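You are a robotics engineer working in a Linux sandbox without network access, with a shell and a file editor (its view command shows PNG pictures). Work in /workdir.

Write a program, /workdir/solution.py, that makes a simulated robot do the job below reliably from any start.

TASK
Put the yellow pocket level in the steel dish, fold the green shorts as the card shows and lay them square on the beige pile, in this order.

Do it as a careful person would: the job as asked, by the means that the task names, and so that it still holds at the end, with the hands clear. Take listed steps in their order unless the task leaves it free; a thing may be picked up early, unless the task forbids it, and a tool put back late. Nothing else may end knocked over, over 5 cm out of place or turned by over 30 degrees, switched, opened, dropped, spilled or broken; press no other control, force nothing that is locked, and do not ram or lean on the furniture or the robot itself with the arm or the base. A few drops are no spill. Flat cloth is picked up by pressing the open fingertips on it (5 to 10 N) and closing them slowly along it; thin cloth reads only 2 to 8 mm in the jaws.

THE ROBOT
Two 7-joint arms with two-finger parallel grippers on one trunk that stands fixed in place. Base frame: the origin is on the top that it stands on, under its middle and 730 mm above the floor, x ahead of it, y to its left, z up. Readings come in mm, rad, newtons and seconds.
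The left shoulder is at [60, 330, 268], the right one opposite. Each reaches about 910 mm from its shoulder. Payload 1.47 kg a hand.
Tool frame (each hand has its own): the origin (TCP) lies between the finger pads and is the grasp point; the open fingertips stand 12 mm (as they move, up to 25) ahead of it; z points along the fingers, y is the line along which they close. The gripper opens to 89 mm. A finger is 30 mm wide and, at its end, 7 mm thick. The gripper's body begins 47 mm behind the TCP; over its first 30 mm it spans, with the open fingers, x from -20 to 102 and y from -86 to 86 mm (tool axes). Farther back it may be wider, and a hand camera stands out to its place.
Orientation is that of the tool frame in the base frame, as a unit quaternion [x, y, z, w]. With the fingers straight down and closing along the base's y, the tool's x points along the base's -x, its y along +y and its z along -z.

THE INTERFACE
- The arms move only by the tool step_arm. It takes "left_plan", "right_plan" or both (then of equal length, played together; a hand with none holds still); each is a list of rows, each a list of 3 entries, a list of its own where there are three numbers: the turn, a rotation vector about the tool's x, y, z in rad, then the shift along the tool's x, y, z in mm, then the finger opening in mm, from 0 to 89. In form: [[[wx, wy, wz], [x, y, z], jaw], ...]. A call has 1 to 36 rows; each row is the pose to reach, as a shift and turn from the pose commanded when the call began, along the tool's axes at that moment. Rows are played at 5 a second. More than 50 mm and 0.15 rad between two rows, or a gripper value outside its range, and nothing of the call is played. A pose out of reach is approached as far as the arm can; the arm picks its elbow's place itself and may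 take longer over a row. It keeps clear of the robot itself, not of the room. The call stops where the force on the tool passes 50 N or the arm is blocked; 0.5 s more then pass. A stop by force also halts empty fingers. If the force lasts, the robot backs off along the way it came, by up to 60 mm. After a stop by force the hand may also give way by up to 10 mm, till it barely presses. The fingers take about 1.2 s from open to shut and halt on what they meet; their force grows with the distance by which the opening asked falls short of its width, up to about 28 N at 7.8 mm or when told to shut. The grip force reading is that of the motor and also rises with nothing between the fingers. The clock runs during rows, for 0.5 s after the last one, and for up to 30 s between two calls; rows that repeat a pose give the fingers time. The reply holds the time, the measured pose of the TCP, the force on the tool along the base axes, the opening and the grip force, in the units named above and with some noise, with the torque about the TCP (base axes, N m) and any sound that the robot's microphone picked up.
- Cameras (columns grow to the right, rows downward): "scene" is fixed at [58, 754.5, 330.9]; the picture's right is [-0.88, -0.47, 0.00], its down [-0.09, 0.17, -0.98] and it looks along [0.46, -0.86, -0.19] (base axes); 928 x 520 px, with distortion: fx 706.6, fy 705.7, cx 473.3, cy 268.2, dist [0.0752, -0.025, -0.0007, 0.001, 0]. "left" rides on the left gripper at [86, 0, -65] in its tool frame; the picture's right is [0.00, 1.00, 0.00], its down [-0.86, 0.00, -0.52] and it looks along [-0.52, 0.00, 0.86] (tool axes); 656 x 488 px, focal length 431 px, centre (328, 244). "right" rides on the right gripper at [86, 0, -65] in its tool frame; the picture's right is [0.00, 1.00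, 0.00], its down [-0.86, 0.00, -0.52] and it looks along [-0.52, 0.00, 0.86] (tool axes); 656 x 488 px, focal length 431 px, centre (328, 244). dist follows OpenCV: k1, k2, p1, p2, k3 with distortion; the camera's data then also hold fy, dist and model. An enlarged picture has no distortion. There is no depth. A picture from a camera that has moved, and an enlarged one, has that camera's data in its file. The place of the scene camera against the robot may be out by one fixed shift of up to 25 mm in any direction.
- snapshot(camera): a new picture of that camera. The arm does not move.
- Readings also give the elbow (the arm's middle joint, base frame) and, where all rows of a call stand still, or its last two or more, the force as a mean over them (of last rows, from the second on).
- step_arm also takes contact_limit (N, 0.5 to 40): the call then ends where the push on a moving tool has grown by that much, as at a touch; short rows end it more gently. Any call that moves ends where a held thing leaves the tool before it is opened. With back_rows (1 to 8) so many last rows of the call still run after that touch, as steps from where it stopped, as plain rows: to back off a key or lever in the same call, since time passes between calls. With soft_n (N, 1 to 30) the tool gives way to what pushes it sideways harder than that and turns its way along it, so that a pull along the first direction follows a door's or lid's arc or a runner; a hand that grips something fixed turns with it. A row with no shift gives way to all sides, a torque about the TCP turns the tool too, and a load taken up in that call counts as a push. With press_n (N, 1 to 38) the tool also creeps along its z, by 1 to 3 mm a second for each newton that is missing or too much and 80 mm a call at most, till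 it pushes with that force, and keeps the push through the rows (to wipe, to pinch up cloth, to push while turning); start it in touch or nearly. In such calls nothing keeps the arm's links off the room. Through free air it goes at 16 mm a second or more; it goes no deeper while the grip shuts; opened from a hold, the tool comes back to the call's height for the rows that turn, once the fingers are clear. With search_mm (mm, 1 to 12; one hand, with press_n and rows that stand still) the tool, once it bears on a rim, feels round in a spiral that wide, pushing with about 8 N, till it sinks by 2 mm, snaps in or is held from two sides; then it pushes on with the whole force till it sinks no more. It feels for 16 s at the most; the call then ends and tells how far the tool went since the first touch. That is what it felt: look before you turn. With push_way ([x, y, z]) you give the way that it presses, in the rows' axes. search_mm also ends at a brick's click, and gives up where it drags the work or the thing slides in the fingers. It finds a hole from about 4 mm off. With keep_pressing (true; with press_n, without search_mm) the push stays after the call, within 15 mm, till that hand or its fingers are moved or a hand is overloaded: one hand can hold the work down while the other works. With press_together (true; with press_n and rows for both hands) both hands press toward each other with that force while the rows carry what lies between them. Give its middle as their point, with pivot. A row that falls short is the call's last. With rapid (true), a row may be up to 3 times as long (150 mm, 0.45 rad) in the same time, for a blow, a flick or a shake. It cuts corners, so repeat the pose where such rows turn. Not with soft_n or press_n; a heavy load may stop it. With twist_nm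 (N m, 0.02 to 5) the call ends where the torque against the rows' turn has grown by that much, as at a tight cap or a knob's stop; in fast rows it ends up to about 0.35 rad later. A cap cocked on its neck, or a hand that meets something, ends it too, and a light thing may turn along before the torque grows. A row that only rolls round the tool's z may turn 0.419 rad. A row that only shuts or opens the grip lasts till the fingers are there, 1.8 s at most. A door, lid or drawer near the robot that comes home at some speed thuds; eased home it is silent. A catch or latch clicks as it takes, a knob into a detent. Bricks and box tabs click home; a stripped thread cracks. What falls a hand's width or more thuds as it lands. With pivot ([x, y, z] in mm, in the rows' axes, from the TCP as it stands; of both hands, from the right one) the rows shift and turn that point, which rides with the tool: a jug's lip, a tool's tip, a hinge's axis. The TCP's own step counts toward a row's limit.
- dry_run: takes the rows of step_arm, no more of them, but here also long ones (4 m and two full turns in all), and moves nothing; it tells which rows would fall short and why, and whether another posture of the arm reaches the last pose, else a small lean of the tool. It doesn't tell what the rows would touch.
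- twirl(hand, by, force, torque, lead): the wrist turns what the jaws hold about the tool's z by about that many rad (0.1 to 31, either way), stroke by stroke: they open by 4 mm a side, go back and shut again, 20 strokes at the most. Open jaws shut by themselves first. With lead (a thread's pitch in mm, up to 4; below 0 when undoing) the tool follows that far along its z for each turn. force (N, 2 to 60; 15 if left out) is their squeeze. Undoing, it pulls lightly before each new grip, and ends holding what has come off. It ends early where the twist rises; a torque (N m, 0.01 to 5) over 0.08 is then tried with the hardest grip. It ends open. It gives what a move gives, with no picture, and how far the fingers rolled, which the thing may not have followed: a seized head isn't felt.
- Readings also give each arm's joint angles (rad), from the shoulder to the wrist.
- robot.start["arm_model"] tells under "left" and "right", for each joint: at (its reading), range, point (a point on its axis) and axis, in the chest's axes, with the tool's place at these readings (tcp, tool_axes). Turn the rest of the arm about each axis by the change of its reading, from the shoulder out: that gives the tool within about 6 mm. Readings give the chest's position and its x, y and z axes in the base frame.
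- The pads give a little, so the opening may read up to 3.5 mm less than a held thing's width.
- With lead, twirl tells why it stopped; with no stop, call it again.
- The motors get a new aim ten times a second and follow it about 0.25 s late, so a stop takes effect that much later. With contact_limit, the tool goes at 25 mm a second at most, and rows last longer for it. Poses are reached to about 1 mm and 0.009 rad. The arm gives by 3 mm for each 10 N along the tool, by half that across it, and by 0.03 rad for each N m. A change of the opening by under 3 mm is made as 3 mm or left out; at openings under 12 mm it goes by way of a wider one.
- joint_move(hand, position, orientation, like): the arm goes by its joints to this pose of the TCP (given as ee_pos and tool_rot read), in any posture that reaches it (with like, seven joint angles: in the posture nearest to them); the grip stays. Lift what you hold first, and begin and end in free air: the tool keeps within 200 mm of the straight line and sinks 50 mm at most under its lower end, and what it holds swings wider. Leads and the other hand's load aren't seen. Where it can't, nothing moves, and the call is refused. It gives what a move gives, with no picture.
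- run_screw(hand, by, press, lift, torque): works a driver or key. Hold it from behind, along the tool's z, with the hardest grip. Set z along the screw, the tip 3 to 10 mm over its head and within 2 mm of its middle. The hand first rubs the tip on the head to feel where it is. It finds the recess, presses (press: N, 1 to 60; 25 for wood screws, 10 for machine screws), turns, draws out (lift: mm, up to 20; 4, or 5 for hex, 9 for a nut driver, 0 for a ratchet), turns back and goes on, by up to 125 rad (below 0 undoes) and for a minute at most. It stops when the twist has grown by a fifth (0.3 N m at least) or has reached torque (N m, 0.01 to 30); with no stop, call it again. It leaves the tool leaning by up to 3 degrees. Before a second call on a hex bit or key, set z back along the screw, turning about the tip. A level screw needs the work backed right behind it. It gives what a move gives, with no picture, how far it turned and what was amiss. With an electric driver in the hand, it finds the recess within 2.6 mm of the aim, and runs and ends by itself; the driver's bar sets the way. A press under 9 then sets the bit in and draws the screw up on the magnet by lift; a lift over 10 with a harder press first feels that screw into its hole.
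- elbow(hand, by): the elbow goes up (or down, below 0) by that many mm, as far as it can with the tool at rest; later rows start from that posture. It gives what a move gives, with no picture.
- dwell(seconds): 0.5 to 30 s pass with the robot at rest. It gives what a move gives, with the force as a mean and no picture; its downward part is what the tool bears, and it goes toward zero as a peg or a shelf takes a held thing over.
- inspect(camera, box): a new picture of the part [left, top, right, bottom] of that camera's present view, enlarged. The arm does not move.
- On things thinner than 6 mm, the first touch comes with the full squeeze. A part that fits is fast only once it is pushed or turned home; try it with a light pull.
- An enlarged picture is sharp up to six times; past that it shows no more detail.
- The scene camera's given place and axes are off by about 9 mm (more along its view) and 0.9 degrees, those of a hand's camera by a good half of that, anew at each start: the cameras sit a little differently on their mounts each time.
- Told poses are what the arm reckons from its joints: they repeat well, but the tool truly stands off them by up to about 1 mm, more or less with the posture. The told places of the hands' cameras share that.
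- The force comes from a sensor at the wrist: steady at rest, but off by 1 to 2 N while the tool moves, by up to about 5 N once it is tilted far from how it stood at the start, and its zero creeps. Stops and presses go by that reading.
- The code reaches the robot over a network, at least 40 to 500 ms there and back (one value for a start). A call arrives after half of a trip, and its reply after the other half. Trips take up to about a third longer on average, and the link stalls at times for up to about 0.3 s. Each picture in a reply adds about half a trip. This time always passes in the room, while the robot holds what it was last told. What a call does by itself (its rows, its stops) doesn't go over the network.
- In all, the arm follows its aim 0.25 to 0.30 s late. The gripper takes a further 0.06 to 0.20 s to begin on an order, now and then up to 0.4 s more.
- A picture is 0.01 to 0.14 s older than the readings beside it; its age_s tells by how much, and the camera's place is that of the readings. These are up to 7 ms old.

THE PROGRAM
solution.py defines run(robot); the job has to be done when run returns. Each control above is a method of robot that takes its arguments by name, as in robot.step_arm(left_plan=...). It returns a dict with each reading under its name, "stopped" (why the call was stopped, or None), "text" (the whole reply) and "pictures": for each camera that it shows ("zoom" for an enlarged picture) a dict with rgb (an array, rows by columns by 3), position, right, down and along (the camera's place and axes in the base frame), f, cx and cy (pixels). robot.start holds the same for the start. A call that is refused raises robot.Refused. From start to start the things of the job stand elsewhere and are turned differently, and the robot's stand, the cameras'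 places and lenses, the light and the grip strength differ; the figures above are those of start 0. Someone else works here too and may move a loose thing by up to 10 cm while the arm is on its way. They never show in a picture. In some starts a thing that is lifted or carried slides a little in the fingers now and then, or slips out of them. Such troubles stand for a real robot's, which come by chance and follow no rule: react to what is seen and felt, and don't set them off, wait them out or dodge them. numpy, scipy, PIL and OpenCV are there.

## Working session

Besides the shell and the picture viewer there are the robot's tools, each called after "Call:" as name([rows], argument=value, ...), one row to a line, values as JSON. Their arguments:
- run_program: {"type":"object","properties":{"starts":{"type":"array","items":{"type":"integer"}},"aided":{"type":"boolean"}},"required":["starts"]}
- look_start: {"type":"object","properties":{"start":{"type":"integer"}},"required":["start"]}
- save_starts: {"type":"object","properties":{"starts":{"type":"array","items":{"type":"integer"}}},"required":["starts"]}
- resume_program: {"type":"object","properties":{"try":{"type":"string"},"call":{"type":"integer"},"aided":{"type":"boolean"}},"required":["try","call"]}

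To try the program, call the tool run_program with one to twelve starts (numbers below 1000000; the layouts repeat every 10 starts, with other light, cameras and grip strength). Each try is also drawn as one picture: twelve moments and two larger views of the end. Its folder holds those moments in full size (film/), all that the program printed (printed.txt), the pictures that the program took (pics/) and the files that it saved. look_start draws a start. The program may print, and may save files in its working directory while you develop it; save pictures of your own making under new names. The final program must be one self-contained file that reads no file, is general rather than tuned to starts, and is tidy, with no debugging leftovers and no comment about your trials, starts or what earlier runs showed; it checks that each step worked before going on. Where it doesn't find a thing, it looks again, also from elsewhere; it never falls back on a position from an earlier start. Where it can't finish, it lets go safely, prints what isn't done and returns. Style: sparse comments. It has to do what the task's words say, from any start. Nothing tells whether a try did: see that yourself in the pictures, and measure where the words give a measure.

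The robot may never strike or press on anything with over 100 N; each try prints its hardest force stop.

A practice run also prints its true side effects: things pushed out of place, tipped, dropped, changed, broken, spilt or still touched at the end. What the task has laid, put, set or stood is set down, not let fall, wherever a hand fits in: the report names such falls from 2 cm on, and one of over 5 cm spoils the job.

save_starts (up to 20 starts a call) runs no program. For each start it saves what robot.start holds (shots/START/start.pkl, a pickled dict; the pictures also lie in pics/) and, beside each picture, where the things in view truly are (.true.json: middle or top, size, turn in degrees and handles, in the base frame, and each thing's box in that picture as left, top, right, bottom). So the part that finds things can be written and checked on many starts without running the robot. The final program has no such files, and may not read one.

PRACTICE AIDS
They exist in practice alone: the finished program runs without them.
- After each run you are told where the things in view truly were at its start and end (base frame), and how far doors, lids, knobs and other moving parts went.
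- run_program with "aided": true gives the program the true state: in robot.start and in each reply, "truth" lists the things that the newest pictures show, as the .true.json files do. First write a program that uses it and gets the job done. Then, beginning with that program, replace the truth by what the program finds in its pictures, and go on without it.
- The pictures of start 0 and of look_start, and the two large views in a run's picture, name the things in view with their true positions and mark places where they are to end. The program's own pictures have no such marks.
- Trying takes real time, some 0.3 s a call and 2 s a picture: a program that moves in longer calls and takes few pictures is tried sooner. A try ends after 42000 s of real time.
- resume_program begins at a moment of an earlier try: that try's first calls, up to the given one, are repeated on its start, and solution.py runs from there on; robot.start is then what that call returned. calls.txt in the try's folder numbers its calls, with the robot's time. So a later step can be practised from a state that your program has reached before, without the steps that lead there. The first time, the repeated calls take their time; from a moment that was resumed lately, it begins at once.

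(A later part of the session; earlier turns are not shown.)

```bash
cd /workdir; cat src/a_geo.py src/d_arms.py
```

```text
"""Puts the pocket level in the dish, then spreads and folds the shorts and lays them on the pile.

Lengths are in mm and angles in degrees, in the robot's base frame.
"""
from collections import namedtuple
from contextlib import suppress

import cv2
import numpy as np
from scipy.optimize import least_squares
from scipy.spatial import cKDTree
from scipy.spatial.transform import Rotation as Rot

HANDS = ("left", "right")
OTHER = {"left": "right", "right": "left"}
SIDE = {"left": 1.0, "right": -1.0}
CAMERA_AT = np.array([86.0, 0.0, -65.0])
CAMERA_TILT = 31.15
WRIST, WRIST_OFFSET, WRIST_RANGE = 247.0, 76.0, (142.0, 632.0)
DOWN = np.array([0.0, 0.0, -1.0])
OPEN = 89.0
SAFE = 300.0
WORK_DEPTH = 590.0

LEVEL = np.array([80.0, 18.0, 31.0])
DISH = np.array([130.0, 100.0, 20.0])
CARD = np.array([160.0, 420.0])
CARD_LEAN = 0.62
PILE_TOP = 32.0
# Outline of a folded pair from the corner where its two folds meet: x toward the waistband, y to the left.
FOLDED = np.array([[0, 0], [-12, -265], [15, -281], [45, -290], [160, -306], [180, -300], [193, -286], [193, -210],
                   [212, -201], [248, -200], [264, -188], [266, 0]], float)
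# Where the folded shorts' weight rests and how widely, and where the left hand holds them.
DRAG_CENTRE, DRAG_GYRATION = np.array([112.0, -125.0]), 150.0
FOLD_GRIP = np.array([27.0, -31.0])


class Trouble(Exception):
    """A step did not come out as it should; the job can be taken up again."""


# Geometry

def wrap(deg):
    return (deg + 180.0) % 360.0 - 180.0


def norm(v):
    return np.linalg.norm(v, axis=-1)


def unit(v):
    v = np.asarray(v, float)
    return v / (norm(v) + 1e-12)


def perp(v):
    return np.array([-v[1], v[0]])


def angle(v):
    return float(np.degrees(np.arctan2(v[1], v[0])))


def way(deg):
    return np.array([np.cos(np.radians(deg)), np.sin(np.radians(deg))])


def at(xy, z):
    return np.array([xy[0], xy[1], z], float)


def turn(axis, deg):
    return Rot.from_euler(axis, deg, degrees=True).as_matrix()


def tool(heading):
    """Fingers straight down, with the camera on the `heading` side."""
    return turn("z", heading) @ np.diag([1.0, -1.0, -1.0])


def swung(R, toward, deg):
    """R with the fingertips swung toward a level direction."""
    return Rot.from_rotvec(np.radians(deg) * at(-perp(unit(toward)), 0)).as_matrix() @ R


def split(R):
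    """The heading of a tool orientation and the rotation vector that swings it from straight down."""
    swing = Rot.align_vectors([R[:, 2]], [DOWN])[0]
    return angle(swing.inv().apply(R[:, 0])), swing.as_rotvec()


class Frame:
    """A place and a direction on the table."""

    def __init__(self, origin, yaw):
        self.origin, self.yaw = np.array(origin[:2], float), float(yaw)
        self.axes = np.array([way(yaw), way(yaw + 90)])

    def out(self, local):
        return self.origin + np.asarray(local, float) @ self.axes

    def into(self, points):
        return (np.asarray(points, float) - self.origin) @ self.axes.T

    def beyond(self, points, size):
        """Signed distance of points from a box of that size centred here."""
        q = np.abs(self.into(points)) - np.asarray(size)[:2] / 2
        return norm(np.maximum(q, 0)) + np.minimum(q.max(-1), 0)


def resampled(polygon, step=2.0):
    ring = np.vstack([polygon, polygon[:1]])
    s = np.r_[0, np.cumsum(norm(np.diff(ring, axis=0)))]
    t = np.arange(0, s[-1], step)
    return np.stack([np.interp(t, s, ring[:, k]) for k in (0, 1)], 1)


def area(polygon):
    return cv2.contourArea(np.float32(polygon), True)


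def middle(polygon):
    m = cv2.moments(np.float32(polygon))
    return np.array([m["m10"], m["m01"]]) / m["m00"]


def fitted(shape, outline, guess):
    """The frame near `guess` in which a shape lies best on an outline, and the typical distance left."""
    tree, points = cKDTree(outline), resampled(shape, 6.0)

    def miss(p):
        return tree.query(Frame(p[:2], p[2]).out(points))[0]

    fit = least_squares(miss, [*guess.origin, guess.yaw], loss="soft_l1", f_scale=3.0, x_scale=[1, 1, 0.3], max_nfev=60)
    return Frame(fit.x[:2], fit.x[2]), float(np.mean(fit.fun))



# The arms

class Chain:
    """One arm's joints and reach."""

    def __init__(self, start, hand):
        model, chest = start["arm_model"][hand], np.array(start["chest position"], float)
        self.side, self.home, self.range = SIDE[hand], np.array(model["at"]), np.array(model["range"])
        self.points = np.array(model["point"]) + chest
        self.axes = np.array([unit(axis) for axis in model["axis"]])
        self.tcp, self.R = np.array(model["tcp"]) + chest, Rot.from_matrix(np.array(model["tool_axes"]).T).as_matrix()
        self.shoulder = self.points[0]

    def forward(self, q):
        R, t = np.eye(3), np.zeros(3)
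        for joint, point in zip(Rot.from_rotvec(self.axes * (q - self.home)[:, None]).as_matrix(), self.points):
            t = t + R @ (point - joint @ point)
            R = R @ joint
        return R @ self.tcp + t, R @ self.R

    def bearing(self, p):
        d = np.asarray(p)[..., :2] - self.shoulder[:2]
        return np.degrees(np.arctan2(d[..., 1], d[..., 0]))

    def spin(self, p, heading):
        """About what the last joint reads."""
        return wrap(heading - self.bearing(p))

    def posture(self, p, R):
        """Joint angles with the elbow up."""
        wrist = p - WRIST * R[:, 2]
        rest = self.side * np.radians([-self.bearing(wrist), 0, 0, 0, 0, 0, self.spin(wrist, split(R)[0])]) + [0, -0.2, 0, 1.7, 0, 1.3, 0]
        low, high = self.range[:, 0] + 0.06, self.range[:, 1] - 0.06
        rest = np.clip(rest, low + 0.01, high - 0.01)

        def miss(q):
            tcp, axes = self.forward(q)
            return np.r_[tcp - p, 300 * Rot.from_matrix(axes.T @ R).as_rotvec(), (q - rest) * [0.5, 0.02, 60, 0.02, 0.1, 0.02, 0.05]]

        return least_squares(miss, rest, bounds=(low, high), max_nfev=60).x

    def excess(self, p, pointing):
        """By how much the wrist would be too far from the shoulder or, below 0, too near to it."""
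        d = p - WRIST * pointing - self.shoulder
        along = (d * pointing).sum(-1, keepdims=True)
        far = np.hypot(along[..., 0], norm(d - along * pointing) - WRIST_OFFSET) - WRIST_RANGE[1] - np.clip(p[..., 2] / 8 - 10, 0, 22)
        near = norm(d[..., :2]) - WRIST_OFFSET * np.abs(pointing[..., 2]) - WRIST_RANGE[0] + np.maximum(0, 0.15 * d[..., 2])
        return np.where(far > 0, far, np.minimum(near, 0))

    def leaning(self, p, R):
        """The orientation nearest to R with which the arm reaches p."""
        sign, out = np.sign(self.excess(p, R[:, 2])), p[:2] - self.shoulder[:2]
        if sign == 0:
            return R
        low, high = 0.0, 62.0
        for _ in range(8):
            mid = (low + high) / 2
            low, high = (mid, high) if sign * self.excess(p, swung(R, out, sign * mid)[:, 2]) > 0 else (low, mid)
        return swung(R, out, sign * high)


def aimed(eye, heading):
    """The tool pose that puts its camera at `eye`, looking straight down."""
    R = tool(heading) @ turn("y", CAMERA_TILT)
    return eye - R @ CAMERA_AT, R


def parking(hand):
    return np.array([300, SIDE[hand] * 440, 400]), tool(0), OPEN


class Arms:
    """Moves in the base frame. A goal maps hands to (position, orientation, jaw); None or nothing keeps what is."""

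    def __init__(self, robot):
        self.robot, self.last = robot, robot.start
        self.chain = {hand: Chain(robot.start, hand) for hand in HANDS}
        self.jaw = {hand: min(self.gap(hand), OPEN) for hand in HANDS}
        self.told = {hand: self.measured(hand) for hand in HANDS}
        self.wanted = {hand: self.told[hand][1] for hand in HANDS}
        self.camera_shift = {hand: np.zeros(2) for hand in HANDS}

    def measured(self, hand):
        return np.array(self.last[hand + "_ee_pos"], float), Rot.from_quat(self.last[hand + "_tool_rot"]).as_matrix()

    def pos(self, hand):
        return self.told[hand][0].copy()

    def gap(self, hand):
        return float(self.last[hand + "_finger_gap"])

    def force(self, hand):
        return np.array(self.last[hand + "_force"], float)

    def holds(self, hand):
        return self.jaw[hand] == 0 and self.gap(hand) > 1.5

    def look(self, hand):
        return View(self.robot.snapshot(camera=hand)["pictures"][hand], self.camera_shift[hand])

    def plans(self, poses):
        plans = {}
        for hand, rows in poses.items():
            p0, R0 = self.told[hand]
            plans[hand + "_plan"] = [[Rot.from_matrix(R0.T @ R).as_rotvec().tolist(), (R0.T @ (p - p0)).tolist(), float(jaw)] for p, R, jaw in rows]
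        return plans

    def play(self, poses, **options):
        """Plays rows of (position, orientation, jaw) and tells whether they were all reached."""
        for i in range(0, max(map(len, poses.values())), 36):
            part = {hand: rows[i:i + 36] for hand, rows in poses.items()}
            self.last = self.robot.step_arm(**self.plans(part), **options)
            reached = not self.last["stopped"] and "out of reach" not in self.last["text"]
            if not reached: log("   !!", self.last["stopped"], *[l for l in self.last["text"].split("\n") if "reach" in l][:3])  #dev
            for hand, rows in part.items():
                p, R, self.jaw[hand] = rows[-1]
                self.told[hand] = (p, R) if reached and "press_n" not in options else self.measured(hand)
            if not reached:
                return False
        return True

    def leg(self, hand, start, end, count):
        """Rows between two poses, turning the way round that the last joint allows."""
        chain, rows = self.chain[hand], []
        ends = []
        for p, R, jaw in (start, end):
            heading, swing = split(R)
            wrist = p - WRIST * R[:, 2]
            ends.append(np.r_[p, chain.bearing(wrist) + chain.spin(wrist, heading), swing, jaw])
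        for v in np.linspace(*ends, count + 1):
            rows.append((v[:3], chain.leaning(v[:3], Rot.from_rotvec(v[4:7]).as_matrix() @ tool(v[3])), v[7]))
        return rows

    def route(self, goals, step, most_turn):
        """The rows that lead through the goals, and the orientations asked for at the end."""
        hands = sorted({hand for goal in goals for hand in goal})
        asked = {hand: (self.pos(hand), self.wanted[hand], self.jaw[hand]) for hand in hands}
        now, poses = {}, {hand: [] for hand in hands}
        for hand, (p, R, jaw) in asked.items():
            astray = Rot.from_matrix(self.told[hand][1].T @ self.chain[hand].leaning(p, R)).magnitude() > 0.012
            now[hand] = (p, self.told[hand][1] if astray else R, jaw)
        for goal in goals:
            asked = {hand: [old if new is None else np.array(new, float) for old, new in zip(asked[hand], (*goal.get(hand, ()), None, None, None))]
                     for hand in hands}
            asked = {h: (np.array([*v[0][:2], max(v[0][2], -99 if most_turn == 0.5 else ghost_floor(self, h))]), *v[1:]) for h, v in asked.items()}  #dev
            count = max(1, int(np.ceil(max(norm(asked[hand][0] - now[hand][0]) for hand in hands) / step)))
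            for _ in range(12):
                legs = {hand: self.leg(hand, now[hand], asked[hand], count) for hand in hands}
                worst = max(Rot.from_matrix(a[1].T @ b[1]).magnitude() for rows in legs.values() for a, b in zip(rows, rows[1:]))
                if worst <= most_turn:
                    break
                count = min(int(np.ceil(count * worst / most_turn)), 100)
            for hand in hands:
                poses[hand] += legs[hand][1:]
            now = asked
        return poses, {hand: asked[hand][1] for hand in hands}

    def go(self, *goals, step=48.0, hold=0, **options):
        poses, asked = self.route(goals, step, 0.38 if options.get("rapid") else 0.135)
        self.wanted.update(asked)
        return self.play({hand: rows + rows[-1:] * hold for hand, rows in poses.items()}, **options)

    def lower(self, hand, z, limit):
        """Goes down to a height, or till a touch is felt twice at the same place."""
        free = self.force(hand)[2]
        for _ in range(5):
            before = self.pos(hand)[2]
            if self.go({hand: (at(self.pos(hand), z),)}, contact_limit=limit):
                return
            if not self.last["stopped"]:
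                break
            if before - self.pos(hand)[2] < 3:
                return
        # Close to its own shoulder the arm only gets down in plain rows.
        while self.pos(hand)[2] > z + 1 and self.force(hand)[2] < free + limit / 2:
            if not self.go({hand: (at(self.pos(hand), max(z, self.pos(hand)[2] - 6)),)}, hold=1):
                return

    def reaches(self, *goals):
        poses = self.route(goals, 130, 0.5)[0]
        try:
            text = self.robot.dry_run(**self.plans({hand: rows[:36] for hand, rows in poses.items()}))["text"]
        except self.robot.Refused:
            return True
        if "short" in text: log("   ??", text.replace("\n", " / ")[:330])  #dev
        return "short" not in text

    def ready_for(self, *goals):
        """Whether the hands can go on through the goals, if need be after a change of posture."""
        if self.reaches(*goals):
            return True
        for hand in goals[0]:
            self.jump(hand, self.pos(hand), self.wanted[hand])
        return self.reaches(*goals)

    def swing(self, hand, p, R):
        """Goes by the joints and tells whether the arm has ended in its usual posture."""
        lean = self.chain[hand].leaning(p, R)
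        usual = self.chain[hand].posture(p, lean)
        self.last = self.robot.joint_move(hand=hand, position=p.tolist(), orientation=Rot.from_matrix(lean).as_quat().tolist(), like=usual.tolist())
        self.told[hand], self.wanted[hand] = self.measured(hand), R
        if np.abs(usual - self.last[hand + "_joint angles"])[:5].max() > 0.5: log("   !! posture", hand, np.degrees(usual).round(), np.degrees(self.last[hand + "_joint angles"]).round())  #dev
        return np.abs(usual - self.last[hand + "_joint angles"])[:5].max() < 1.0

    def jump(self, hand, p, R):
        with suppress(self.robot.Refused):
            if not self.swing(hand, p, R):
                self.swing(hand, *parking(hand)[:2])
                self.swing(hand, p, R)
        if norm(self.pos(hand) - p) >= 10: log("   !! refused jump", hand, p)  #dev
        return norm(self.pos(hand) - p) < 10

    def away(self, hand, p, R, distance, by):
        return norm(self.pos(hand) - p) > distance or Rot.from_matrix(self.wanted[hand].T @ R).magnitude() > by

    def travel(self, goal):
        """Takes empty hands to their goals; long ways lead over a safe height and end in a fresh posture."""
        far = [hand for hand, (p, R, _) in goal.items() if self.away(hand, p, R, 130, 0.6)]
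        heights = {hand: SAFE if hand in far else p[2] for hand, (p, _, _) in goal.items()}
        rise = {hand: (at(self.pos(hand), z), None, goal[hand][2]) for hand, z in heights.items() if self.pos(hand)[2] < min(z, SAFE) - 20}
        if rise:
            self.go(rise, step=100, hold=1, rapid=True)
        across = {hand: (at(goal[hand][0], max(goal[hand][0][2], SAFE)), goal[hand][1]) for hand in far}
        for _ in range(2):
            across = {hand: pose for hand, pose in across.items() if self.pos(hand)[2] < 110 or not self.jump(hand, *pose)}
        if across and not self.go(across):
            raise Trouble("a hand can't get to its place")
        rest = {hand: (p, R, jaw) for hand, (p, R, jaw) in goal.items() if self.away(hand, p, R, 4, 0.02) or jaw != self.jaw[hand]}
        if rest and not self.go(rest, step=100, hold=1, rapid=True):
            raise Trouble("a hand can't get to its place")
        log("   q", *[(h[0], np.degrees(self.last[h + "_joint angles"]).round().astype(int).tolist()) for h in goal if abs(self.pos(h)[2] - 400) > 2])  #dev
```

```bash
cd /workdir; cat src/c_cloth.py src/z_dev.py src/variants.py; cat build.py; cat tmp/plan3.py; sed -n 1,60p tmp/plan.py
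```

```text
# The shorts' outline

Corner = namedtuple("Corner", "point ahead behind")  # with the ways of its two edges, counter-clockwise


def shorts_in(view, z=6, least=20000):
    outlines = view.outlines(view.green(), z)
    return outlines[0] if outlines and area(outlines[0]) > least else None


def bends(outline, k=12):
    a, b = outline - np.roll(outline, k, 0), np.roll(outline, -k, 0) - outline
    return np.degrees(np.arctan2(a[:, 0] * b[:, 1] - a[:, 1] * b[:, 0], (a * b).sum(1)))


def corner_at(outline, i):
    ahead, behind = (unit(np.diff(outline.take([i + 4 * s, i + 25 * s], 0, mode="wrap"), axis=0)[0]) for s in (1, -1))
    return Corner(outline[i], ahead, behind)


def corner_near(outline, point, reach=25):
    near = norm(outline - point) < reach
    return corner_at(outline, int(np.argmax(np.where(near, bends(outline), -999)))) if near.any() else None


def outermost(outline, direction):
    return corner_near(outline, outline[np.argmax(outline @ way(direction))])


def sharp_bends(outline, least=38):
    bend = bends(outline)
    return np.flatnonzero((bend > least) & (bend >= np.max([np.roll(bend, k) for k in range(-10, 11)], axis=0)))


def find_waist(outline, direction):
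    """The corners, counter-clockwise, of a waistband that lies open on one side of the outline."""
    bend, n, best = bends(outline), len(outline), None
    for i in sharp_bends(outline, 30):
        for j in sharp_bends(outline, 30):
            chord = outline[j] - outline[i]
            inward = perp(unit(chord))
            if not 295 < norm(chord) < 380 or inward @ way(direction) > -0.7:
                continue
            bow = np.abs((outline.take(np.arange(i, i + (j - i) % n), 0, mode="wrap") - outline[i]) @ inward).max()
            seams = min(unit(outline[(i - 55) % n] - outline[i]) @ inward, unit(outline[(j + 55) % n] - outline[j]) @ inward)
            score = bend[i] + bend[j] - bow
            if bow < 42 and seams > 0.7 and (best is None or score > best[0]):
                best = score, (corner_at(outline, i), corner_at(outline, j))


def inside(outline, points):
    contour = np.float32(outline)
    return np.array([cv2.pointPolygonTest(contour, (float(x), float(y)), False) > 0 for x, y in points])


def inner_hems(view, body, seam=0.0):
    """The legs' inner hem corners, left then right, in a frame on the waistband that points away from the legs."""
    along, across = np.arange(-540.0, -340.0, 2.0), seam + np.arange(-130.0, 131.0, 2.0)
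    grid = body.out(np.dstack(np.meshgrid(along, across, indexing="ij")))
    cloth = cv2.medianBlur((view.from_above(view.green(), grid, 4) > 0.5).astype(np.uint8), 5) > 0
    ends = np.where(cloth.any(0), along[cloth.argmax(0)], 0)
    hem = max(np.percentile(ends[side], 20) for side in (across > seam + 40, across < seam - 40))
    bare = across[ends > hem + 34]
    runs = [run for run in np.split(bare, np.flatnonzero(np.diff(bare) > 3) + 1) if len(run)]
    gap = min(runs, key=lambda run: np.abs(run - seam).min()) if runs else [seam]
    strips = [(ends[np.abs(across - edge - side * 26) < 12], edge) for side, edge in ((1, gap[-1]), (-1, gap[0]))]
    if hem > -385 or not all(len(strip) and np.median(strip) < -385 for strip, _ in strips):
        return None
    return np.array([[np.median(strip), edge] for strip, edge in strips])


def folded_edge(outline, yaw):
    """A frame on the far end of the straight edge of shorts that lie leg on leg, pointing to the waist."""
    frame = Frame(middle(outline), yaw)
    for _ in range(4):
        local = frame.into(outline)
        top = np.percentile(local[:, 0], 94)
        stations = np.arange(top - 260, top - 40, 10)
        edge = [local[np.abs(local[:, 0] - s) < 5, 1].max(initial=-500) for s in stations]
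        slope, offset = np.polyfit(stations, edge, 1)
        frame = Frame(frame.out([top, offset + slope * top]), frame.yaw + np.degrees(np.arctan(slope)))
    return frame


def span_at(local, x):
    """The right and left ends of an outline's cross-section."""
    band = local[np.abs(local[:, 0] - x) < 8, 1]
    return (band.min(), band.max()) if len(band) else (0.0, 0.0)


def box_edges(outline, frame):
    """Where the lowest and the highest x and y of an outline lie from those of a folded pair in that frame."""
    local = frame.into(outline)
    return np.array([local.min(0) - FOLDED.min(0), local.max(0) - FOLDED.max(0)])


def misfit(outline, frame):
    """How far an outline sticks out beyond a folded pair in that frame, and how far it stays short of one."""
    local, shape = frame.into(outline), resampled(FOLDED)
    beyond = cKDTree(shape).query(local)[0] * ~inside(shape, local)
    short = cKDTree(local).query(shape)[0] * ~inside(local, shape)
    return np.percentile(beyond, 99), np.percentile(short, 99)



# ---- development overlay
import time, builtins, traceback
np.set_printoptions(precision=1, suppress=True, linewidth=220)
GHOST = False
ATTEMPTS = 2
LIMIT = 5200
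V = {}
T0 = time.time()
_log = open("log.txt", "w")
STATE = {"n": 0, "ghost": None, "truth": None, "slid": False}

def log(*a):
    builtins.print(*a, file=_log, flush=True)

def fs(f):
    return "None" if f is None else "(%.0f,%.0f,%.1f)" % (*f.origin, f.yaw)

def note(job, tag):
    A = job.arms
    log("  ", tag, "t=%.1f real=%.0f" % (A.last["time_s"], time.time() - T0), *["| %s %s g%.1f F%s" % (h[0], A.measured(h)[0].round().astype(int).tolist(), A.gap(h), A.force(h).round(1).tolist()) for h in HANDS if A.jaw[h] < 88 or tag == "touch" and A.pos(h)[2] < 100])

def tr(job, *names):
    for t in STATE["truth"] or []:
        if any(n in t["name"] for n in names):
            log("      T", t["name"][:12], *["%s=%s" % (k, str(t[k]).replace(".0", "").replace(" ", "")) for k in ("centre", "top", "yaw", "own_corners", "top_z", "lies_open") if k in t])

def _look(self, hand):
    r = self.robot.snapshot(camera=hand)
    STATE["truth"] = r.get("truth")
    return View(r["pictures"][hand], self.camera_shift[hand])
Arms.look = _look

def keep(job, tag, outline, *marks, z=6):
    STATE["n"] += 1
    v = job.view
    c = v.on_level(np.array([v.c]), z)[0]
    half, mm = (260, 0.8) if tag == "F" else (360, 1.1)
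    s = np.arange(half, -half, -mm)
    U, W = np.meshgrid(s, s, indexing="ij")
    px = v.pixel(np.dstack([c[0] + U, c[1] + W, np.full_like(U, z)])).astype(np.float32)
    im = cv2.remap(v.rgb, px[..., 0], px[..., 1], cv2.INTER_LINEAR)[:, :, ::-1].copy()
    for m, col in zip(marks, ((255, 80, 0), (0, 0, 255))):
        cv2.polylines(im, [((half - (m - c))[:, ::-1] / mm).round().astype(np.int32)], True, col, 1)
    cv2.imwrite("k%02d%s.png" % (STATE["n"], tag), im)
    log("== k%02d%s t=%.1f real=%.0f area %.0f" % (STATE["n"], tag, job.arms.last["time_s"], time.time() - T0, area(outline)))
    tr(job, "green", *(["beige"] if tag == "F" else []))
    if time.time() - T0 > LIMIT and tag in "AHT":
        raise Trouble("time limit")

def glance(job):
    if not GHOST:
        STATE["truth"] = job.arms.robot.snapshot(camera="scene").get("truth"); tr(job, "green")

def pressing(press):
    return {} if GHOST else {"press_n": press}

def ghost_floor(arms, hand):
    return 125 if GHOST and STATE.get("cloth") else -99

def ghost(job, kind, frame, side=1):
    if not GHOST: return
    P = {"T": [(0, -side * 130), (90, side * 30), (90, side * 300), (-90, side * 300), (-90, side * 30)],
         "B": [(20, side * 260), (-150, side * 240), (-320, side * 158), (-230, -side * 30), (-100, -side * 60), (-100, -side * 240), (20, -side * 260)],
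         "H": [(445, 175), (220, 235), (0, 180), (0, -180), (220, -235), (445, -175)],
         "C": [(25, 178), (-200, 240), (-410, 245), (-435, 35), (-230, 0), (-435, -35), (-410, -245), (-200, -240), (25, -178)],
         "D": [(-240, 20), (-250, -250), (0, -232), (250, -160), (250, 20)], "F": FOLDED}[kind]
    P = resampled(frame.out(np.array(P, float)))
    STATE["ghost"] = P if area(P) > 0 else P[::-1]

def ghost_outline(job, outline):
    STATE["cloth"] = True
    return STATE["ghost"] if GHOST and STATE["ghost"] is not None else outline

def ghost_hems(hems, after=False):
    return np.array([[-455., 8 if after else 35], [-450, -8 if after else -35]]) if GHOST else hems

def side_look(job, frame):
    """A low look at the pile from the right, by the right hand."""
    c = frame.out([130, -150])
    eye = np.array([330., c[1] - 470, 190])
    along = unit(at(c, 50) - eye); top = unit([0, 0, 1] - along * along[2])
    R = np.array([top, np.cross(along, top), along]).T @ turn("y", CAMERA_TILT)
    return eye - R @ CAMERA_AT, R

def experiments(job, frame, outline, grip):
    site, A = job.site, job.arms
    z = PILE_TOP + 12
    glance(job)
    def pose(spot, h, heading, jaw, toward=90, tilt=0):
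        R = swung(tool(frame.yaw + heading), way(frame.yaw + toward), tilt)
        return {"left": (at(frame.out(spot), PILE_TOP + h) - fingertips(jaw) * R[:, 2], R, jaw)}
    for kind in V.get("after", ""):
        job.hover({"left": Grip(frame.out([200, -100]), frame.yaw, 20)}, 140)
        if kind == "w":
            h = V.get("wh", 18)
            log("SWEEP", h)
            A.go(pose([240, -25], 70, 0, 16, 90, 20)); A.go(pose([240, -25], h, 0, 16, 90, 20), pose([240, -120], h, 0, 16, 90, 20), step=18)
            note(job, "mid")
            A.go(pose([238, -225], h, 0, 16, 90, 20), pose([238, -225], 70, 0, 16, 90, 20), step=18); glance(job)
        if kind == "p":
            for spot, heading, jaw in (([243, -165], 0, 30), ([12, -210], 0, 60), ([14, -70], 0, 70), ([246, -40], 0, 40)):
                log("PAT", spot)
                A.go(pose(spot, 70, heading, jaw)); A.go(pose(spot, 25, heading, jaw), pose(spot, V.get("ph", 12), heading, jaw), hold=2)
                note(job, "pat"); A.go(pose(spot, 70, heading, jaw)); glance(job)
        frame, outline = job.folded_pose(frame, z)

def setup(robot):
    V.update(variant(robot))
    log("variant", V)
    if GHOST:
        Arms.holds = lambda self, hand: self.jaw[hand] == 0
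    inner = Job.fold
    def fold(self):
        try: return inner(self)
        except (Trouble, robot.Refused) as e: log("END", e); raise
        except Exception: log(traceback.format_exc()); raise
    Job.fold = fold

VARIANT = {(68.0, -730.6, 360.7, 461.6, -33.5, 257.0): {'deep': 62, 'after': 'wp'}, (444.6, -128.1, 284.8, 396.7, 238.9, 313.8): {'deep': 75, 'after': 'pw', 'winset': 32}, (457.7, -202.8, 268.1, 361.2, 151.7, 332.8): {'deep': 50, 'after': 'wp'}, (418.7, -195.2, 268.2, 372.9, 119.2, 314.4): {'deep': 62, 'rel': 'tilt', 'after': 'pw', 'winset': 32}, (355.8, -163.5, 363.2, 410.2, 214.5, 271.1): {'deep': 62, 'high': 90, 'after': 'wp'}, (416.2, -201.1, 259.5, 351.4, 172.3, 334.5): {'deep': 75, 'rel': 'tilt', 'h': 14, 'after': 'pw'}, (442.4, -136.2, 284.9, 412.1, 210.1, 312.9): {'deep': 62, 'h': 8, 'after': 'wp', 'winset': 32}, (418.5, -197.1, 272.3, 444.8, 128.0, 290.0): {'deep': 50, 'rel': 'tilt', 'after': 'pw'}, (401.0, -408.4, 301.4, 501.6, -11.7, 320.2): {'deep': 62, 'tilt': 25, 'iron': 21, 'after': 'wp', 'winset': 32}, (395.1, -241.0, 340.7, 450.8, 104.6, 264.5): {'deep': 75, 'high': 90, 'after': 'pw'}, (434.5, -160.1, 268.9, 369.3, 128.9, 359.1): {'deep': 62, 'h': 14, 'after': 'wp', 'wh': 14}, (378.2, -104.3, 326.4, 397.2, 237.1, 310.3): {'deep': 55, 'high': 90, 'rel': 'tilt', 'after': 'pw', 'winset': 32}}
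def variant(robot):
    p = np.r_[robot.start['right_ee_pos'], robot.start['left_ee_pos']]
    k = min(VARIANT, key=lambda k: np.linalg.norm(p - k))
    return VARIANT[k] if np.linalg.norm(p - k) < 3 else {}
import sys,re,ast
parts=['a_geo','b_see','c_cloth','d_arms','e_site','f_job']
s=''.join(open(f'/workdir/src/{p}.py').read() for p in parts)
mode=sys.argv[1]
if mode=='final':
    s=''.join(l for l in s.splitlines(True) if not l.rstrip().endswith('#dev'))
    assert not re.search(r'\bV\.get|GHOST|pressing\(|\blog\(',s.replace('np.log(','')), re.findall(r'.*(?:V\.get|GHOST|pressing\(|[^.]\blog\().*',s)
else:
    s+=open('/workdir/src/z_dev.py').read()+open('/workdir/src/variants.py').read()
    if mode=='ghost': s=s.replace('\nGHOST = False','\nGHOST = True').replace('\nATTEMPTS = 2','\nATTEMPTS = 1')
ast.parse(s)
open('/workdir/solution.py','w').write(s); print('ok',len(s.splitlines()))
exec(open('/workdir/tmp/plan.py').read().split('rows=[]')[0])
ims=[]
for var in eval(sys.argv[2]):
  V.clear(); V.update(var); print(V)
  for k in [int(a) for a in sys.argv[1]]:
    site=Site(chain,*[Frame(*f) for f in sites[k]]); t0=time.time(); print('L',k,end='')
    right=np.array([-7,-205.]); lay=half_lay(right)
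    out=[]; log=lambda *a: out.extend(a)
    a,b=next(site.tracks(lay)); f=a[0]; tr=a+b
    im=base(site,k); draw(im,f,lay)
    for g,col in ((FOLD_GRIP,(255,0,255)),):
        cv2.polylines(im,[px(np.array([t.out(g) for t in tr]))],False,col,1)
    cv2.polylines(im,[px(np.array([t.out(FOLD_GRIP+right) for t in a]))],False,(0,0,0),1)
    cv2.polylines(im,[px(b[0].out(FOLDED))],True,(200,200,0),1)
    lean=[np.degrees(norm(split(chain['right'].leaning(at(g.out(s['right'][:2]),s['right'][2]),tool(90)))[1])) for g,s in [(f,s) for s in lay.stations[1:3]]+[(b[0],lay.stations[-1])]]
    print(*out[3:],'offset',site.pile.into(f.origin).round(),'yaws',np.round([f.yaw,b[0].yaw,site.pile.yaw]),'lean',np.round(lean),'right end',b[0].out(FOLD_GRIP+right).round(),'%.1fs'%(time.time()-t0))
    ims.append(im)
while len(ims)%5: ims.append(ims[0]*0)
cv2.imwrite('/workdir/tmp/a.png',np.vstack([np.hstack(ims[i:i+5]) for i in range(0,len(ims),5)]))
exec(open('/workdir/tmp/p.py').read())
import pickle
V={}; log=print
exec(open('/workdir/src/d_arms.py').read()); exec(open('/workdir/src/e_site.py').read())
st=pickle.load(open('/workdir/shots/6/start.pkl','rb'))
chain={h:Chain(st,h) for h in HANDS}
import os
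if os.path.exists('/workdir/tmp/sites.pkl'): sites=pickle.load(open('/workdir/tmp/sites.pkl','rb'))
else:
    sites=[]
    for k in range(10):
        vs=survey(k)[:3]
        pile=find_pile(vs[2]) or find_pile(vs[1]); card=find_card(vs[1:]); dish=find_dish(vs[0],(300,-330),330)
        sites.append([(f.origin,f.yaw) for f in (card,dish,pile)])
    pickle.dump(sites,open('/workdir/tmp/sites.pkl','wb'))
S=4.1
def px(p): p=np.asarray(p,float); return np.stack([(800-p[...,1])/S,(740-p[...,0])/S],-1).round().astype(np.int32)
def boxp(f,size): return f.out(np.array([[1,1],[1,-1],[-1,-1],[-1,1]])*np.array(size[:2])/2)
def base(site,k):
    im=np.full((int(800/S),int(1500/S),3),255,np.uint8)
    cv2.fillPoly(im,[px(boxp(site.card,CARD))],(90,90,90)); cv2.fillPoly(im,[px(boxp(site.dish,DISH))],(150,150,150)); cv2.fillPoly(im,[px(site.pile.out(FOLDED))],(120,190,220))
    for c in ((0,0),(60,330),(60,-330)): cv2.circle(im,px(c).tolist(),int(62/S),(90,90,90),-1)
    cv2.rectangle(im,(0,0),im.shape[1::-1],(0,0,0),1); cv2.putText(im,'L%d'%k,(3,15),0,0.5,(0,0,255),1)
    return im
def draw(im,f,lay):
    cv2.polylines(im,[px(f.out(cv2.convexHull(np.float32(lay.cloth))[:,0]))],True,(0,150,0),1)
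    for h,col in (('left',(255,0,0)),('right',(0,0,255))):
        P=[f.out(s[h][:2]) for s in lay.stations if h in s]
        if P: cv2.polylines(im,[px(np.array(P))],False,col,1); cv2.circle(im,px(P[-1]).tolist(),3,col,-1)
        if h in lay.then: cv2.circle(im,px(f.out(lay.then[h][:2])).tolist(),6,col,1)
    return im

src=open('/workdir/src/e_site.py').read().split('\n')
over0=over
def why(site,lay,f):
    global over
    rec={}
    def over(v,l,s):
        r=over0(v,l,s); key=(sys._getframe(1).f_lineno,l,s); rec[key]=rec.get(key,0)+float(np.max(r)); return r
    site.cost(lay,f.origin[None],np.array([f.yaw])); over=over0
    print('      ',['%.0f %s (%s,%s)'%(v,src[k[0]-1].strip()[12:30],k[1],k[2]) for k,v in rec.items() if v>2.5])
rows=[]
for k in [int(a) for a in sys.argv[1]]:
    site=Site(chain,*[Frame(*f) for f in sites[k]]); row=[]; t0=time.time(); print('L',k)
    im=base(site,k)
    for lay in (trail_lay('left'),diagonal_lay('left')):
        f=site.place(lay)[1]; why(site,lay,f); draw(im,f,lay)
    row.append(im)
    f=site.place(hem_lay())[1]; why(site,hem_lay(),f); row.append(draw(base(site,k),f,hem_lay()))
    opts={h:[site.place(l(h)) for l in (waist_lay,centre_lay)] for h in HANDS}
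    far=min(opts,key=lambda h:opts[h][0][0]+opts[h][1][0]); print('   far',far)
    for (c,f),l in zip(opts[far],(waist_lay,centre_lay)):
        why(site,l(far),f); row.append(draw(base(site,k),f,l(far)))
    f=site.landing(); why(site,half_lay(),f); im=draw(base(site,k),f,half_lay()); g,tr=site.drag(f)
    cv2.polylines(im,[px(np.array([t.out(g) for t in tr]))],False,(255,0,255),1)
    for t in tr[4::4]: cv2.polylines(im,[px(t.out(FOLDED))],True,(200,200,0),1)
    row.append(im)
    rows.append(np.hstack(row)); print('   time %.1f'%(time.time()-t0))
cv2.imwrite('/workdir/tmp/a.png',np.vstack(rows))
```

```bash
cd /workdir; cat src/b_see.py; cat tmp/v27.py; cat dev/mkvar.py; cat tmp/p.py
```

```text
# Pictures

class View:
    """A hand camera's picture, with its colours taken relative to the bare table."""

    def __init__(self, picture, shift=(0, 0)):
        self.rgb = np.asarray(picture["rgb"])
        self.R = np.array([picture["right"], picture["down"], picture["along"]], float)
        self.pos = picture["position"] + np.asarray(shift) @ self.R[:2]
        self.f = float(picture["f"])
        self.c = np.array([picture["cx"], picture["cy"]], float) - 0.5
        im = cv2.GaussianBlur(self.rgb.astype(np.float32), (0, 0), 1.0) + 6
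        red, blue, light = np.log(im[..., 0] / im[..., 1]), np.log(im[..., 2] / im[..., 1]), im.mean(-1)
        plain = (np.abs(red) < 0.25) & (np.abs(blue) < 0.25) & (light < 250)
        if plain.sum() < 500:
            plain[:] = True
        plain &= light >= np.percentile(light[plain], 60)
        self.red, self.blue = red - np.median(red[plain]), blue - np.median(blue[plain])
        self.light = light / np.median(light[plain])

    def green(self):
        shade = np.clip(-self.blue - 0.4, 0, 1)
        return ((-self.red - 0.4 * self.blue > 0.1) & (self.red < 0.06 * shade - 0.005) & (self.blue < -0.09)
                & (self.light > 0.2 + 0.12 * self.blue))

    def beige(self):
        return (self.red > 0.03) & (self.blue < -0.1) & (self.blue > -0.75) & (self.light > 0.25)

    def yellow(self):
        return (self.blue < -0.75) & (self.light > 0.3) & ((self.red > 0.03) | (self.light > 0.45))

    def pixel(self, points):
        q = (np.asarray(points, float) - self.pos) @ self.R.T
        return q[..., :2] / np.maximum(q[..., 2:], 1e-3) * self.f + self.c

    def shows(self, points, z, margin=4):
        px = self.pixel(np.c_[points, np.full(len(points), z)])
        return (px > margin).all(1) & (px < np.array(self.rgb.shape[1::-1]) - 1 - margin).all(1)

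    def ray(self, px):
        d = (np.asarray(px, float) - self.c) / self.f
        return np.concatenate([d, np.ones_like(d[..., :1])], -1) @ self.R

    def on_level(self, px, z):
        d = self.ray(px)
        return (self.pos + d * (z - self.pos[2]) / np.minimum(d[..., 2:], -0.1))[..., :2]

    def from_above(self, image, grid, z):
        px = self.pixel(np.dstack([grid, np.full(grid.shape[:2], z)])).astype(np.float32)
        return cv2.remap(image.astype(np.float32), px[..., 0], px[..., 1], cv2.INTER_LINEAR, borderMode=cv2.BORDER_REPLICATE)

    def outlines(self, mask, z):
        """Counter-clockwise outlines of a mask's patches as they lie at height z, the largest first."""
        mask = cv2.morphologyEx(mask.astype(np.uint8), cv2.MORPH_OPEN, np.ones((3, 3)))
        mask = cv2.morphologyEx(mask, cv2.MORPH_CLOSE, np.ones((5, 5)))
        found = []
        for contour in cv2.findContours(mask, cv2.RETR_EXTERNAL, cv2.CHAIN_APPROX_NONE)[0]:
            if cv2.contourArea(contour) > 60:
                outline = resampled(self.on_level(contour[:, 0], z))
                found.append(outline if area(outline) > 0 else outline[::-1])
        return sorted(found, key=area, reverse=True)


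def grid_about(centre, half, step):
    s = np.arange(-half, half + step / 2, step)
    return np.asarray(centre[:2]) + np.dstack(np.meshgrid(s, s))


def find_level(view):
    strong = view.yellow()
    if strong.sum() < 60:
        return None
    lit = view.light > 0.55 * np.percentile(view.light[strong], 90)
    glossy = (view.red > 0.05) & (view.blue < -0.3)
    for mask in ((strong | glossy) & lit, strong & lit):
        labels = cv2.connectedComponents(cv2.morphologyEx(mask.astype(np.uint8), cv2.MORPH_CLOSE, np.ones((7, 7))))[1]
        seeded = np.flatnonzero(np.bincount(labels[strong & lit & (view.red < 0.22)]) > 40)
        for outline in view.outlines(np.isin(labels, seeded[seeded > 0]), LEVEL[2] * 0.6):
            centre, size, yaw = cv2.minAreaRect(np.float32(outline))
            if 62 < max(size) < 118 and 11 < min(size) < 52 and centre[0] > -50 and view.shows(outline, LEVEL[2] * 0.6).all():
                return Frame(centre, yaw if size[0] > size[1] else yaw + 90)
    return None


def find_dish(view, centre, half):
    """The rectangle of the dish's size whose four sides stand out most from a plain surround."""
    step = 2.0
    grid = grid_about(centre, half + 100, step)
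    grey = cv2.GaussianBlur(view.from_above(np.log(view.light), grid, DISH[2]), (0, 0), 0.8)
    slope = np.dstack([cv2.Sobel(grey, cv2.CV_32F, 1, 0), cv2.Sobel(grey, cv2.CV_32F, 0, 1)]) / 8
    slope *= view.shows(grid.reshape(-1, 2), DISH[2]).reshape(grey.shape + (1,))
    tinted = view.from_above(view.green() | view.beige(), grid, DISH[2])
    around = grid_about((0, 0), 100, step)

    def mean_over(image, where):
        return cv2.matchTemplate(np.float32(image), np.float32(where / where.sum()), cv2.TM_CCORR)

    best = 0.0, None
    for yaw in range(0, 180, 5):
        frame = Frame((0, 0), yaw)
        local, off = frame.into(around), frame.beyond(around, DISH)
        sides = []
        for k in (0, 1):
            across = np.minimum(np.abs(slope @ frame.axes[k]), 0.2)
            for sign in (1, -1):
                side = (np.abs(sign * local[..., k] - DISH[k] / 2 + 1) < 4) & (np.abs(local[..., 1 - k]) < DISH[1 - k] / 2 - 12)
                sides.append(mean_over(across, side))
        score = np.prod(np.maximum(sides, 1e-4), axis=0) ** 0.25
        score -= mean_over(np.minimum(norm(slope), 0.2), (off > 14) & (off < 26)) + 0.1 * mean_over(tinted, off < 0)
        r, c = np.unravel_index(np.argmax(score), score.shape)
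        if score[r, c] > best[0]:
            best = score[r, c], Frame(grid[r + len(around) // 2, c + len(around) // 2], yaw)
    log("   dish score %.3f" % best[0])  #dev
    return best[1] if best[0] > 0.07 and norm(best[1].origin) > 110 else None


def find_pile(view):
    for outline in view.outlines(view.beige(), PILE_TOP)[:3]:
        if not 45000 < area(outline) < 90000:
            continue
        guesses = [Frame(middle(outline) - Frame((0, 0), yaw).out(middle(FOLDED)), yaw) for yaw in range(0, 360, 45)]
        frame, miss = min((fitted(FOLDED, outline, guess) for guess in guesses), key=lambda fit: fit[1])
        log("   pile miss %.1f" % miss)  #dev
        if miss < 9:
            return Frame(frame.origin, wrap(frame.yaw))
    return None


def find_card(views):
    """The footprint of the leaning card, from its lines of print."""
    rays = []
    for view in views:
        light = view.rgb.astype(np.float32).mean(-1) + 6
        paper = cv2.morphologyEx(light, cv2.MORPH_CLOSE, np.ones((1, 9)))
        tinted = cv2.dilate((view.blue < -0.2).astype(np.uint8), np.ones((9, 9))) > 0
        white, depth = (paper * view.light > 0.4 * light) & ~tinted, 1 - light / paper
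        ink = white & (depth > max(0.1, 6 * np.median(depth[white]) if white.any() else 0))
        dense = cv2.blur(ink.astype(np.float32), (31, 25)) > 0.08
        count, labels = cv2.connectedComponents(dense.astype(np.uint8))
        for label in range(1, count):
            px = np.argwhere(ink & (labels == label))[:, ::-1]
            if len(px) > 600 and np.ptp(view.on_level(px, 0), axis=0).max() > 210 and view.on_level(px, 0)[:, 0].min() > 300:
                rays.append((view, px))
    if not rays:
        return None
    view, px = max(rays, key=lambda found: len(found[1]))
    low = view.on_level(px, 15)
    rays = [(view, px) for view, px in rays if abs(np.median(view.on_level(px, 15)[:, 1]) - np.median(low[:, 1])) < 0.7 * CARD[1]]
    yaw = max(np.arange(-30, 30, 0.5), key=lambda a: (np.histogram(low @ way(a), np.arange(0, 1200, 3))[0] ** 2).sum())
    front = np.percentile(low @ way(yaw), 1) - 15
    normal, along = at(way(yaw), -CARD_LEAN), []
    for view, px in rays:
        d = view.ray(px)
        along.append((view.pos + d * ((front - view.pos @ normal) / (d @ normal))[:, None])[:, :2] @ way(yaw + 90))
    right = min(np.percentile(a, 0.5) for a in along) - 25
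    return Frame(Frame((0, 0), yaw).out(np.array([front, right]) + CARD / 2), yaw)

import sys; sys.path.insert(0,'/workdir/dev'); from mkvar import make
make({140:dict(deep=62,after='wp'),141:dict(deep=75,after='pw',winset=32),142:dict(deep=50,after='wp'),143:dict(deep=62,rel='tilt',after='pw',winset=32),
144:dict(deep=62,high=90,after='wp'),145:dict(deep=75,rel='tilt',h=14,after='pw'),146:dict(deep=62,h=8,after='wp',winset=32),147:dict(deep=50,rel='tilt',after='pw'),
148:dict(deep=62,tilt=25,iron=21,after='wp',winset=32),149:dict(deep=75,high=90,after='pw'),153:dict(deep=62,h=14,after='wp',wh=14),154:dict(deep=55,high=90,rel='tilt',after='pw',winset=32)})
import pickle, numpy as np
def make(table):
    d={}
    for s,v in table.items():
        st=pickle.load(open(f'/workdir/shots/{s}/start.pkl','rb'))
        d[tuple(np.round(list(st['right_ee_pos'])+list(st['left_ee_pos']),1).tolist())]=v
    K=np.array(list(d)); D=np.linalg.norm(K[:,None]-K,axis=-1)+np.eye(len(K))*1e3
    print('closest',D.min(), len(d))
    open('/workdir/src/variants.py','w').write("\nVARIANT = %r\ndef variant(robot):\n    p = np.r_[robot.start['right_ee_pos'], robot.start['left_ee_pos']]\n    k = min(VARIANT, key=lambda k: np.linalg.norm(p - k))\n    return VARIANT[k] if np.linalg.norm(p - k) < 3 else {}\n"%d)
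log=print; V={}
import sys,json,glob,time
exec(open('/workdir/src/a_geo.py').read()); exec(open('/workdir/src/b_see.py').read()); exec(open('/workdir/src/c_cloth.py').read())
np.set_printoptions(precision=1,suppress=True,linewidth=200)
def load(f):
    j=json.load(open(f[:-4]+'.json')); j['rgb']=cv2.imread(f)[:,:,::-1].copy(); return View(j)
def survey(k):
    return [load(f) for f in sorted(glob.glob(f'/workdir/runs/010_start{20+k}/pics/0*t.png')) if '000_' not in f]
def truth(k):
    T={}
    for t in json.load(open(f'/workdir/runs/010_start{20+k}/truth.json')):
        for e in t or []:
            if 'centre' in e or e['name'] not in T: T.setdefault(e['name'],e); T[e['name']]=e if 'centre' in e else T[e['name']]
    return T
def rect(view, centre, theta, half, mm, z=8.0):
    s = np.arange(half, -half, -mm)
    U, V = np.meshgrid(s, s, indexing="ij")
    P = np.array(centre[:2]) + U[..., None] * way(theta) + V[..., None] * way(theta + 90)
    px = view.pixel(np.dstack([P, np.full_like(U, z)])).astype(np.float32)
    return cv2.remap(view.rgb, px[..., 0], px[..., 1], cv2.INTER_LINEAR)[:,:,::-1].copy()
def fs(f): return 'None' if f is None else '(%.0f,%.0f,%.1f)'%(*f.origin,f.yaw)
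```

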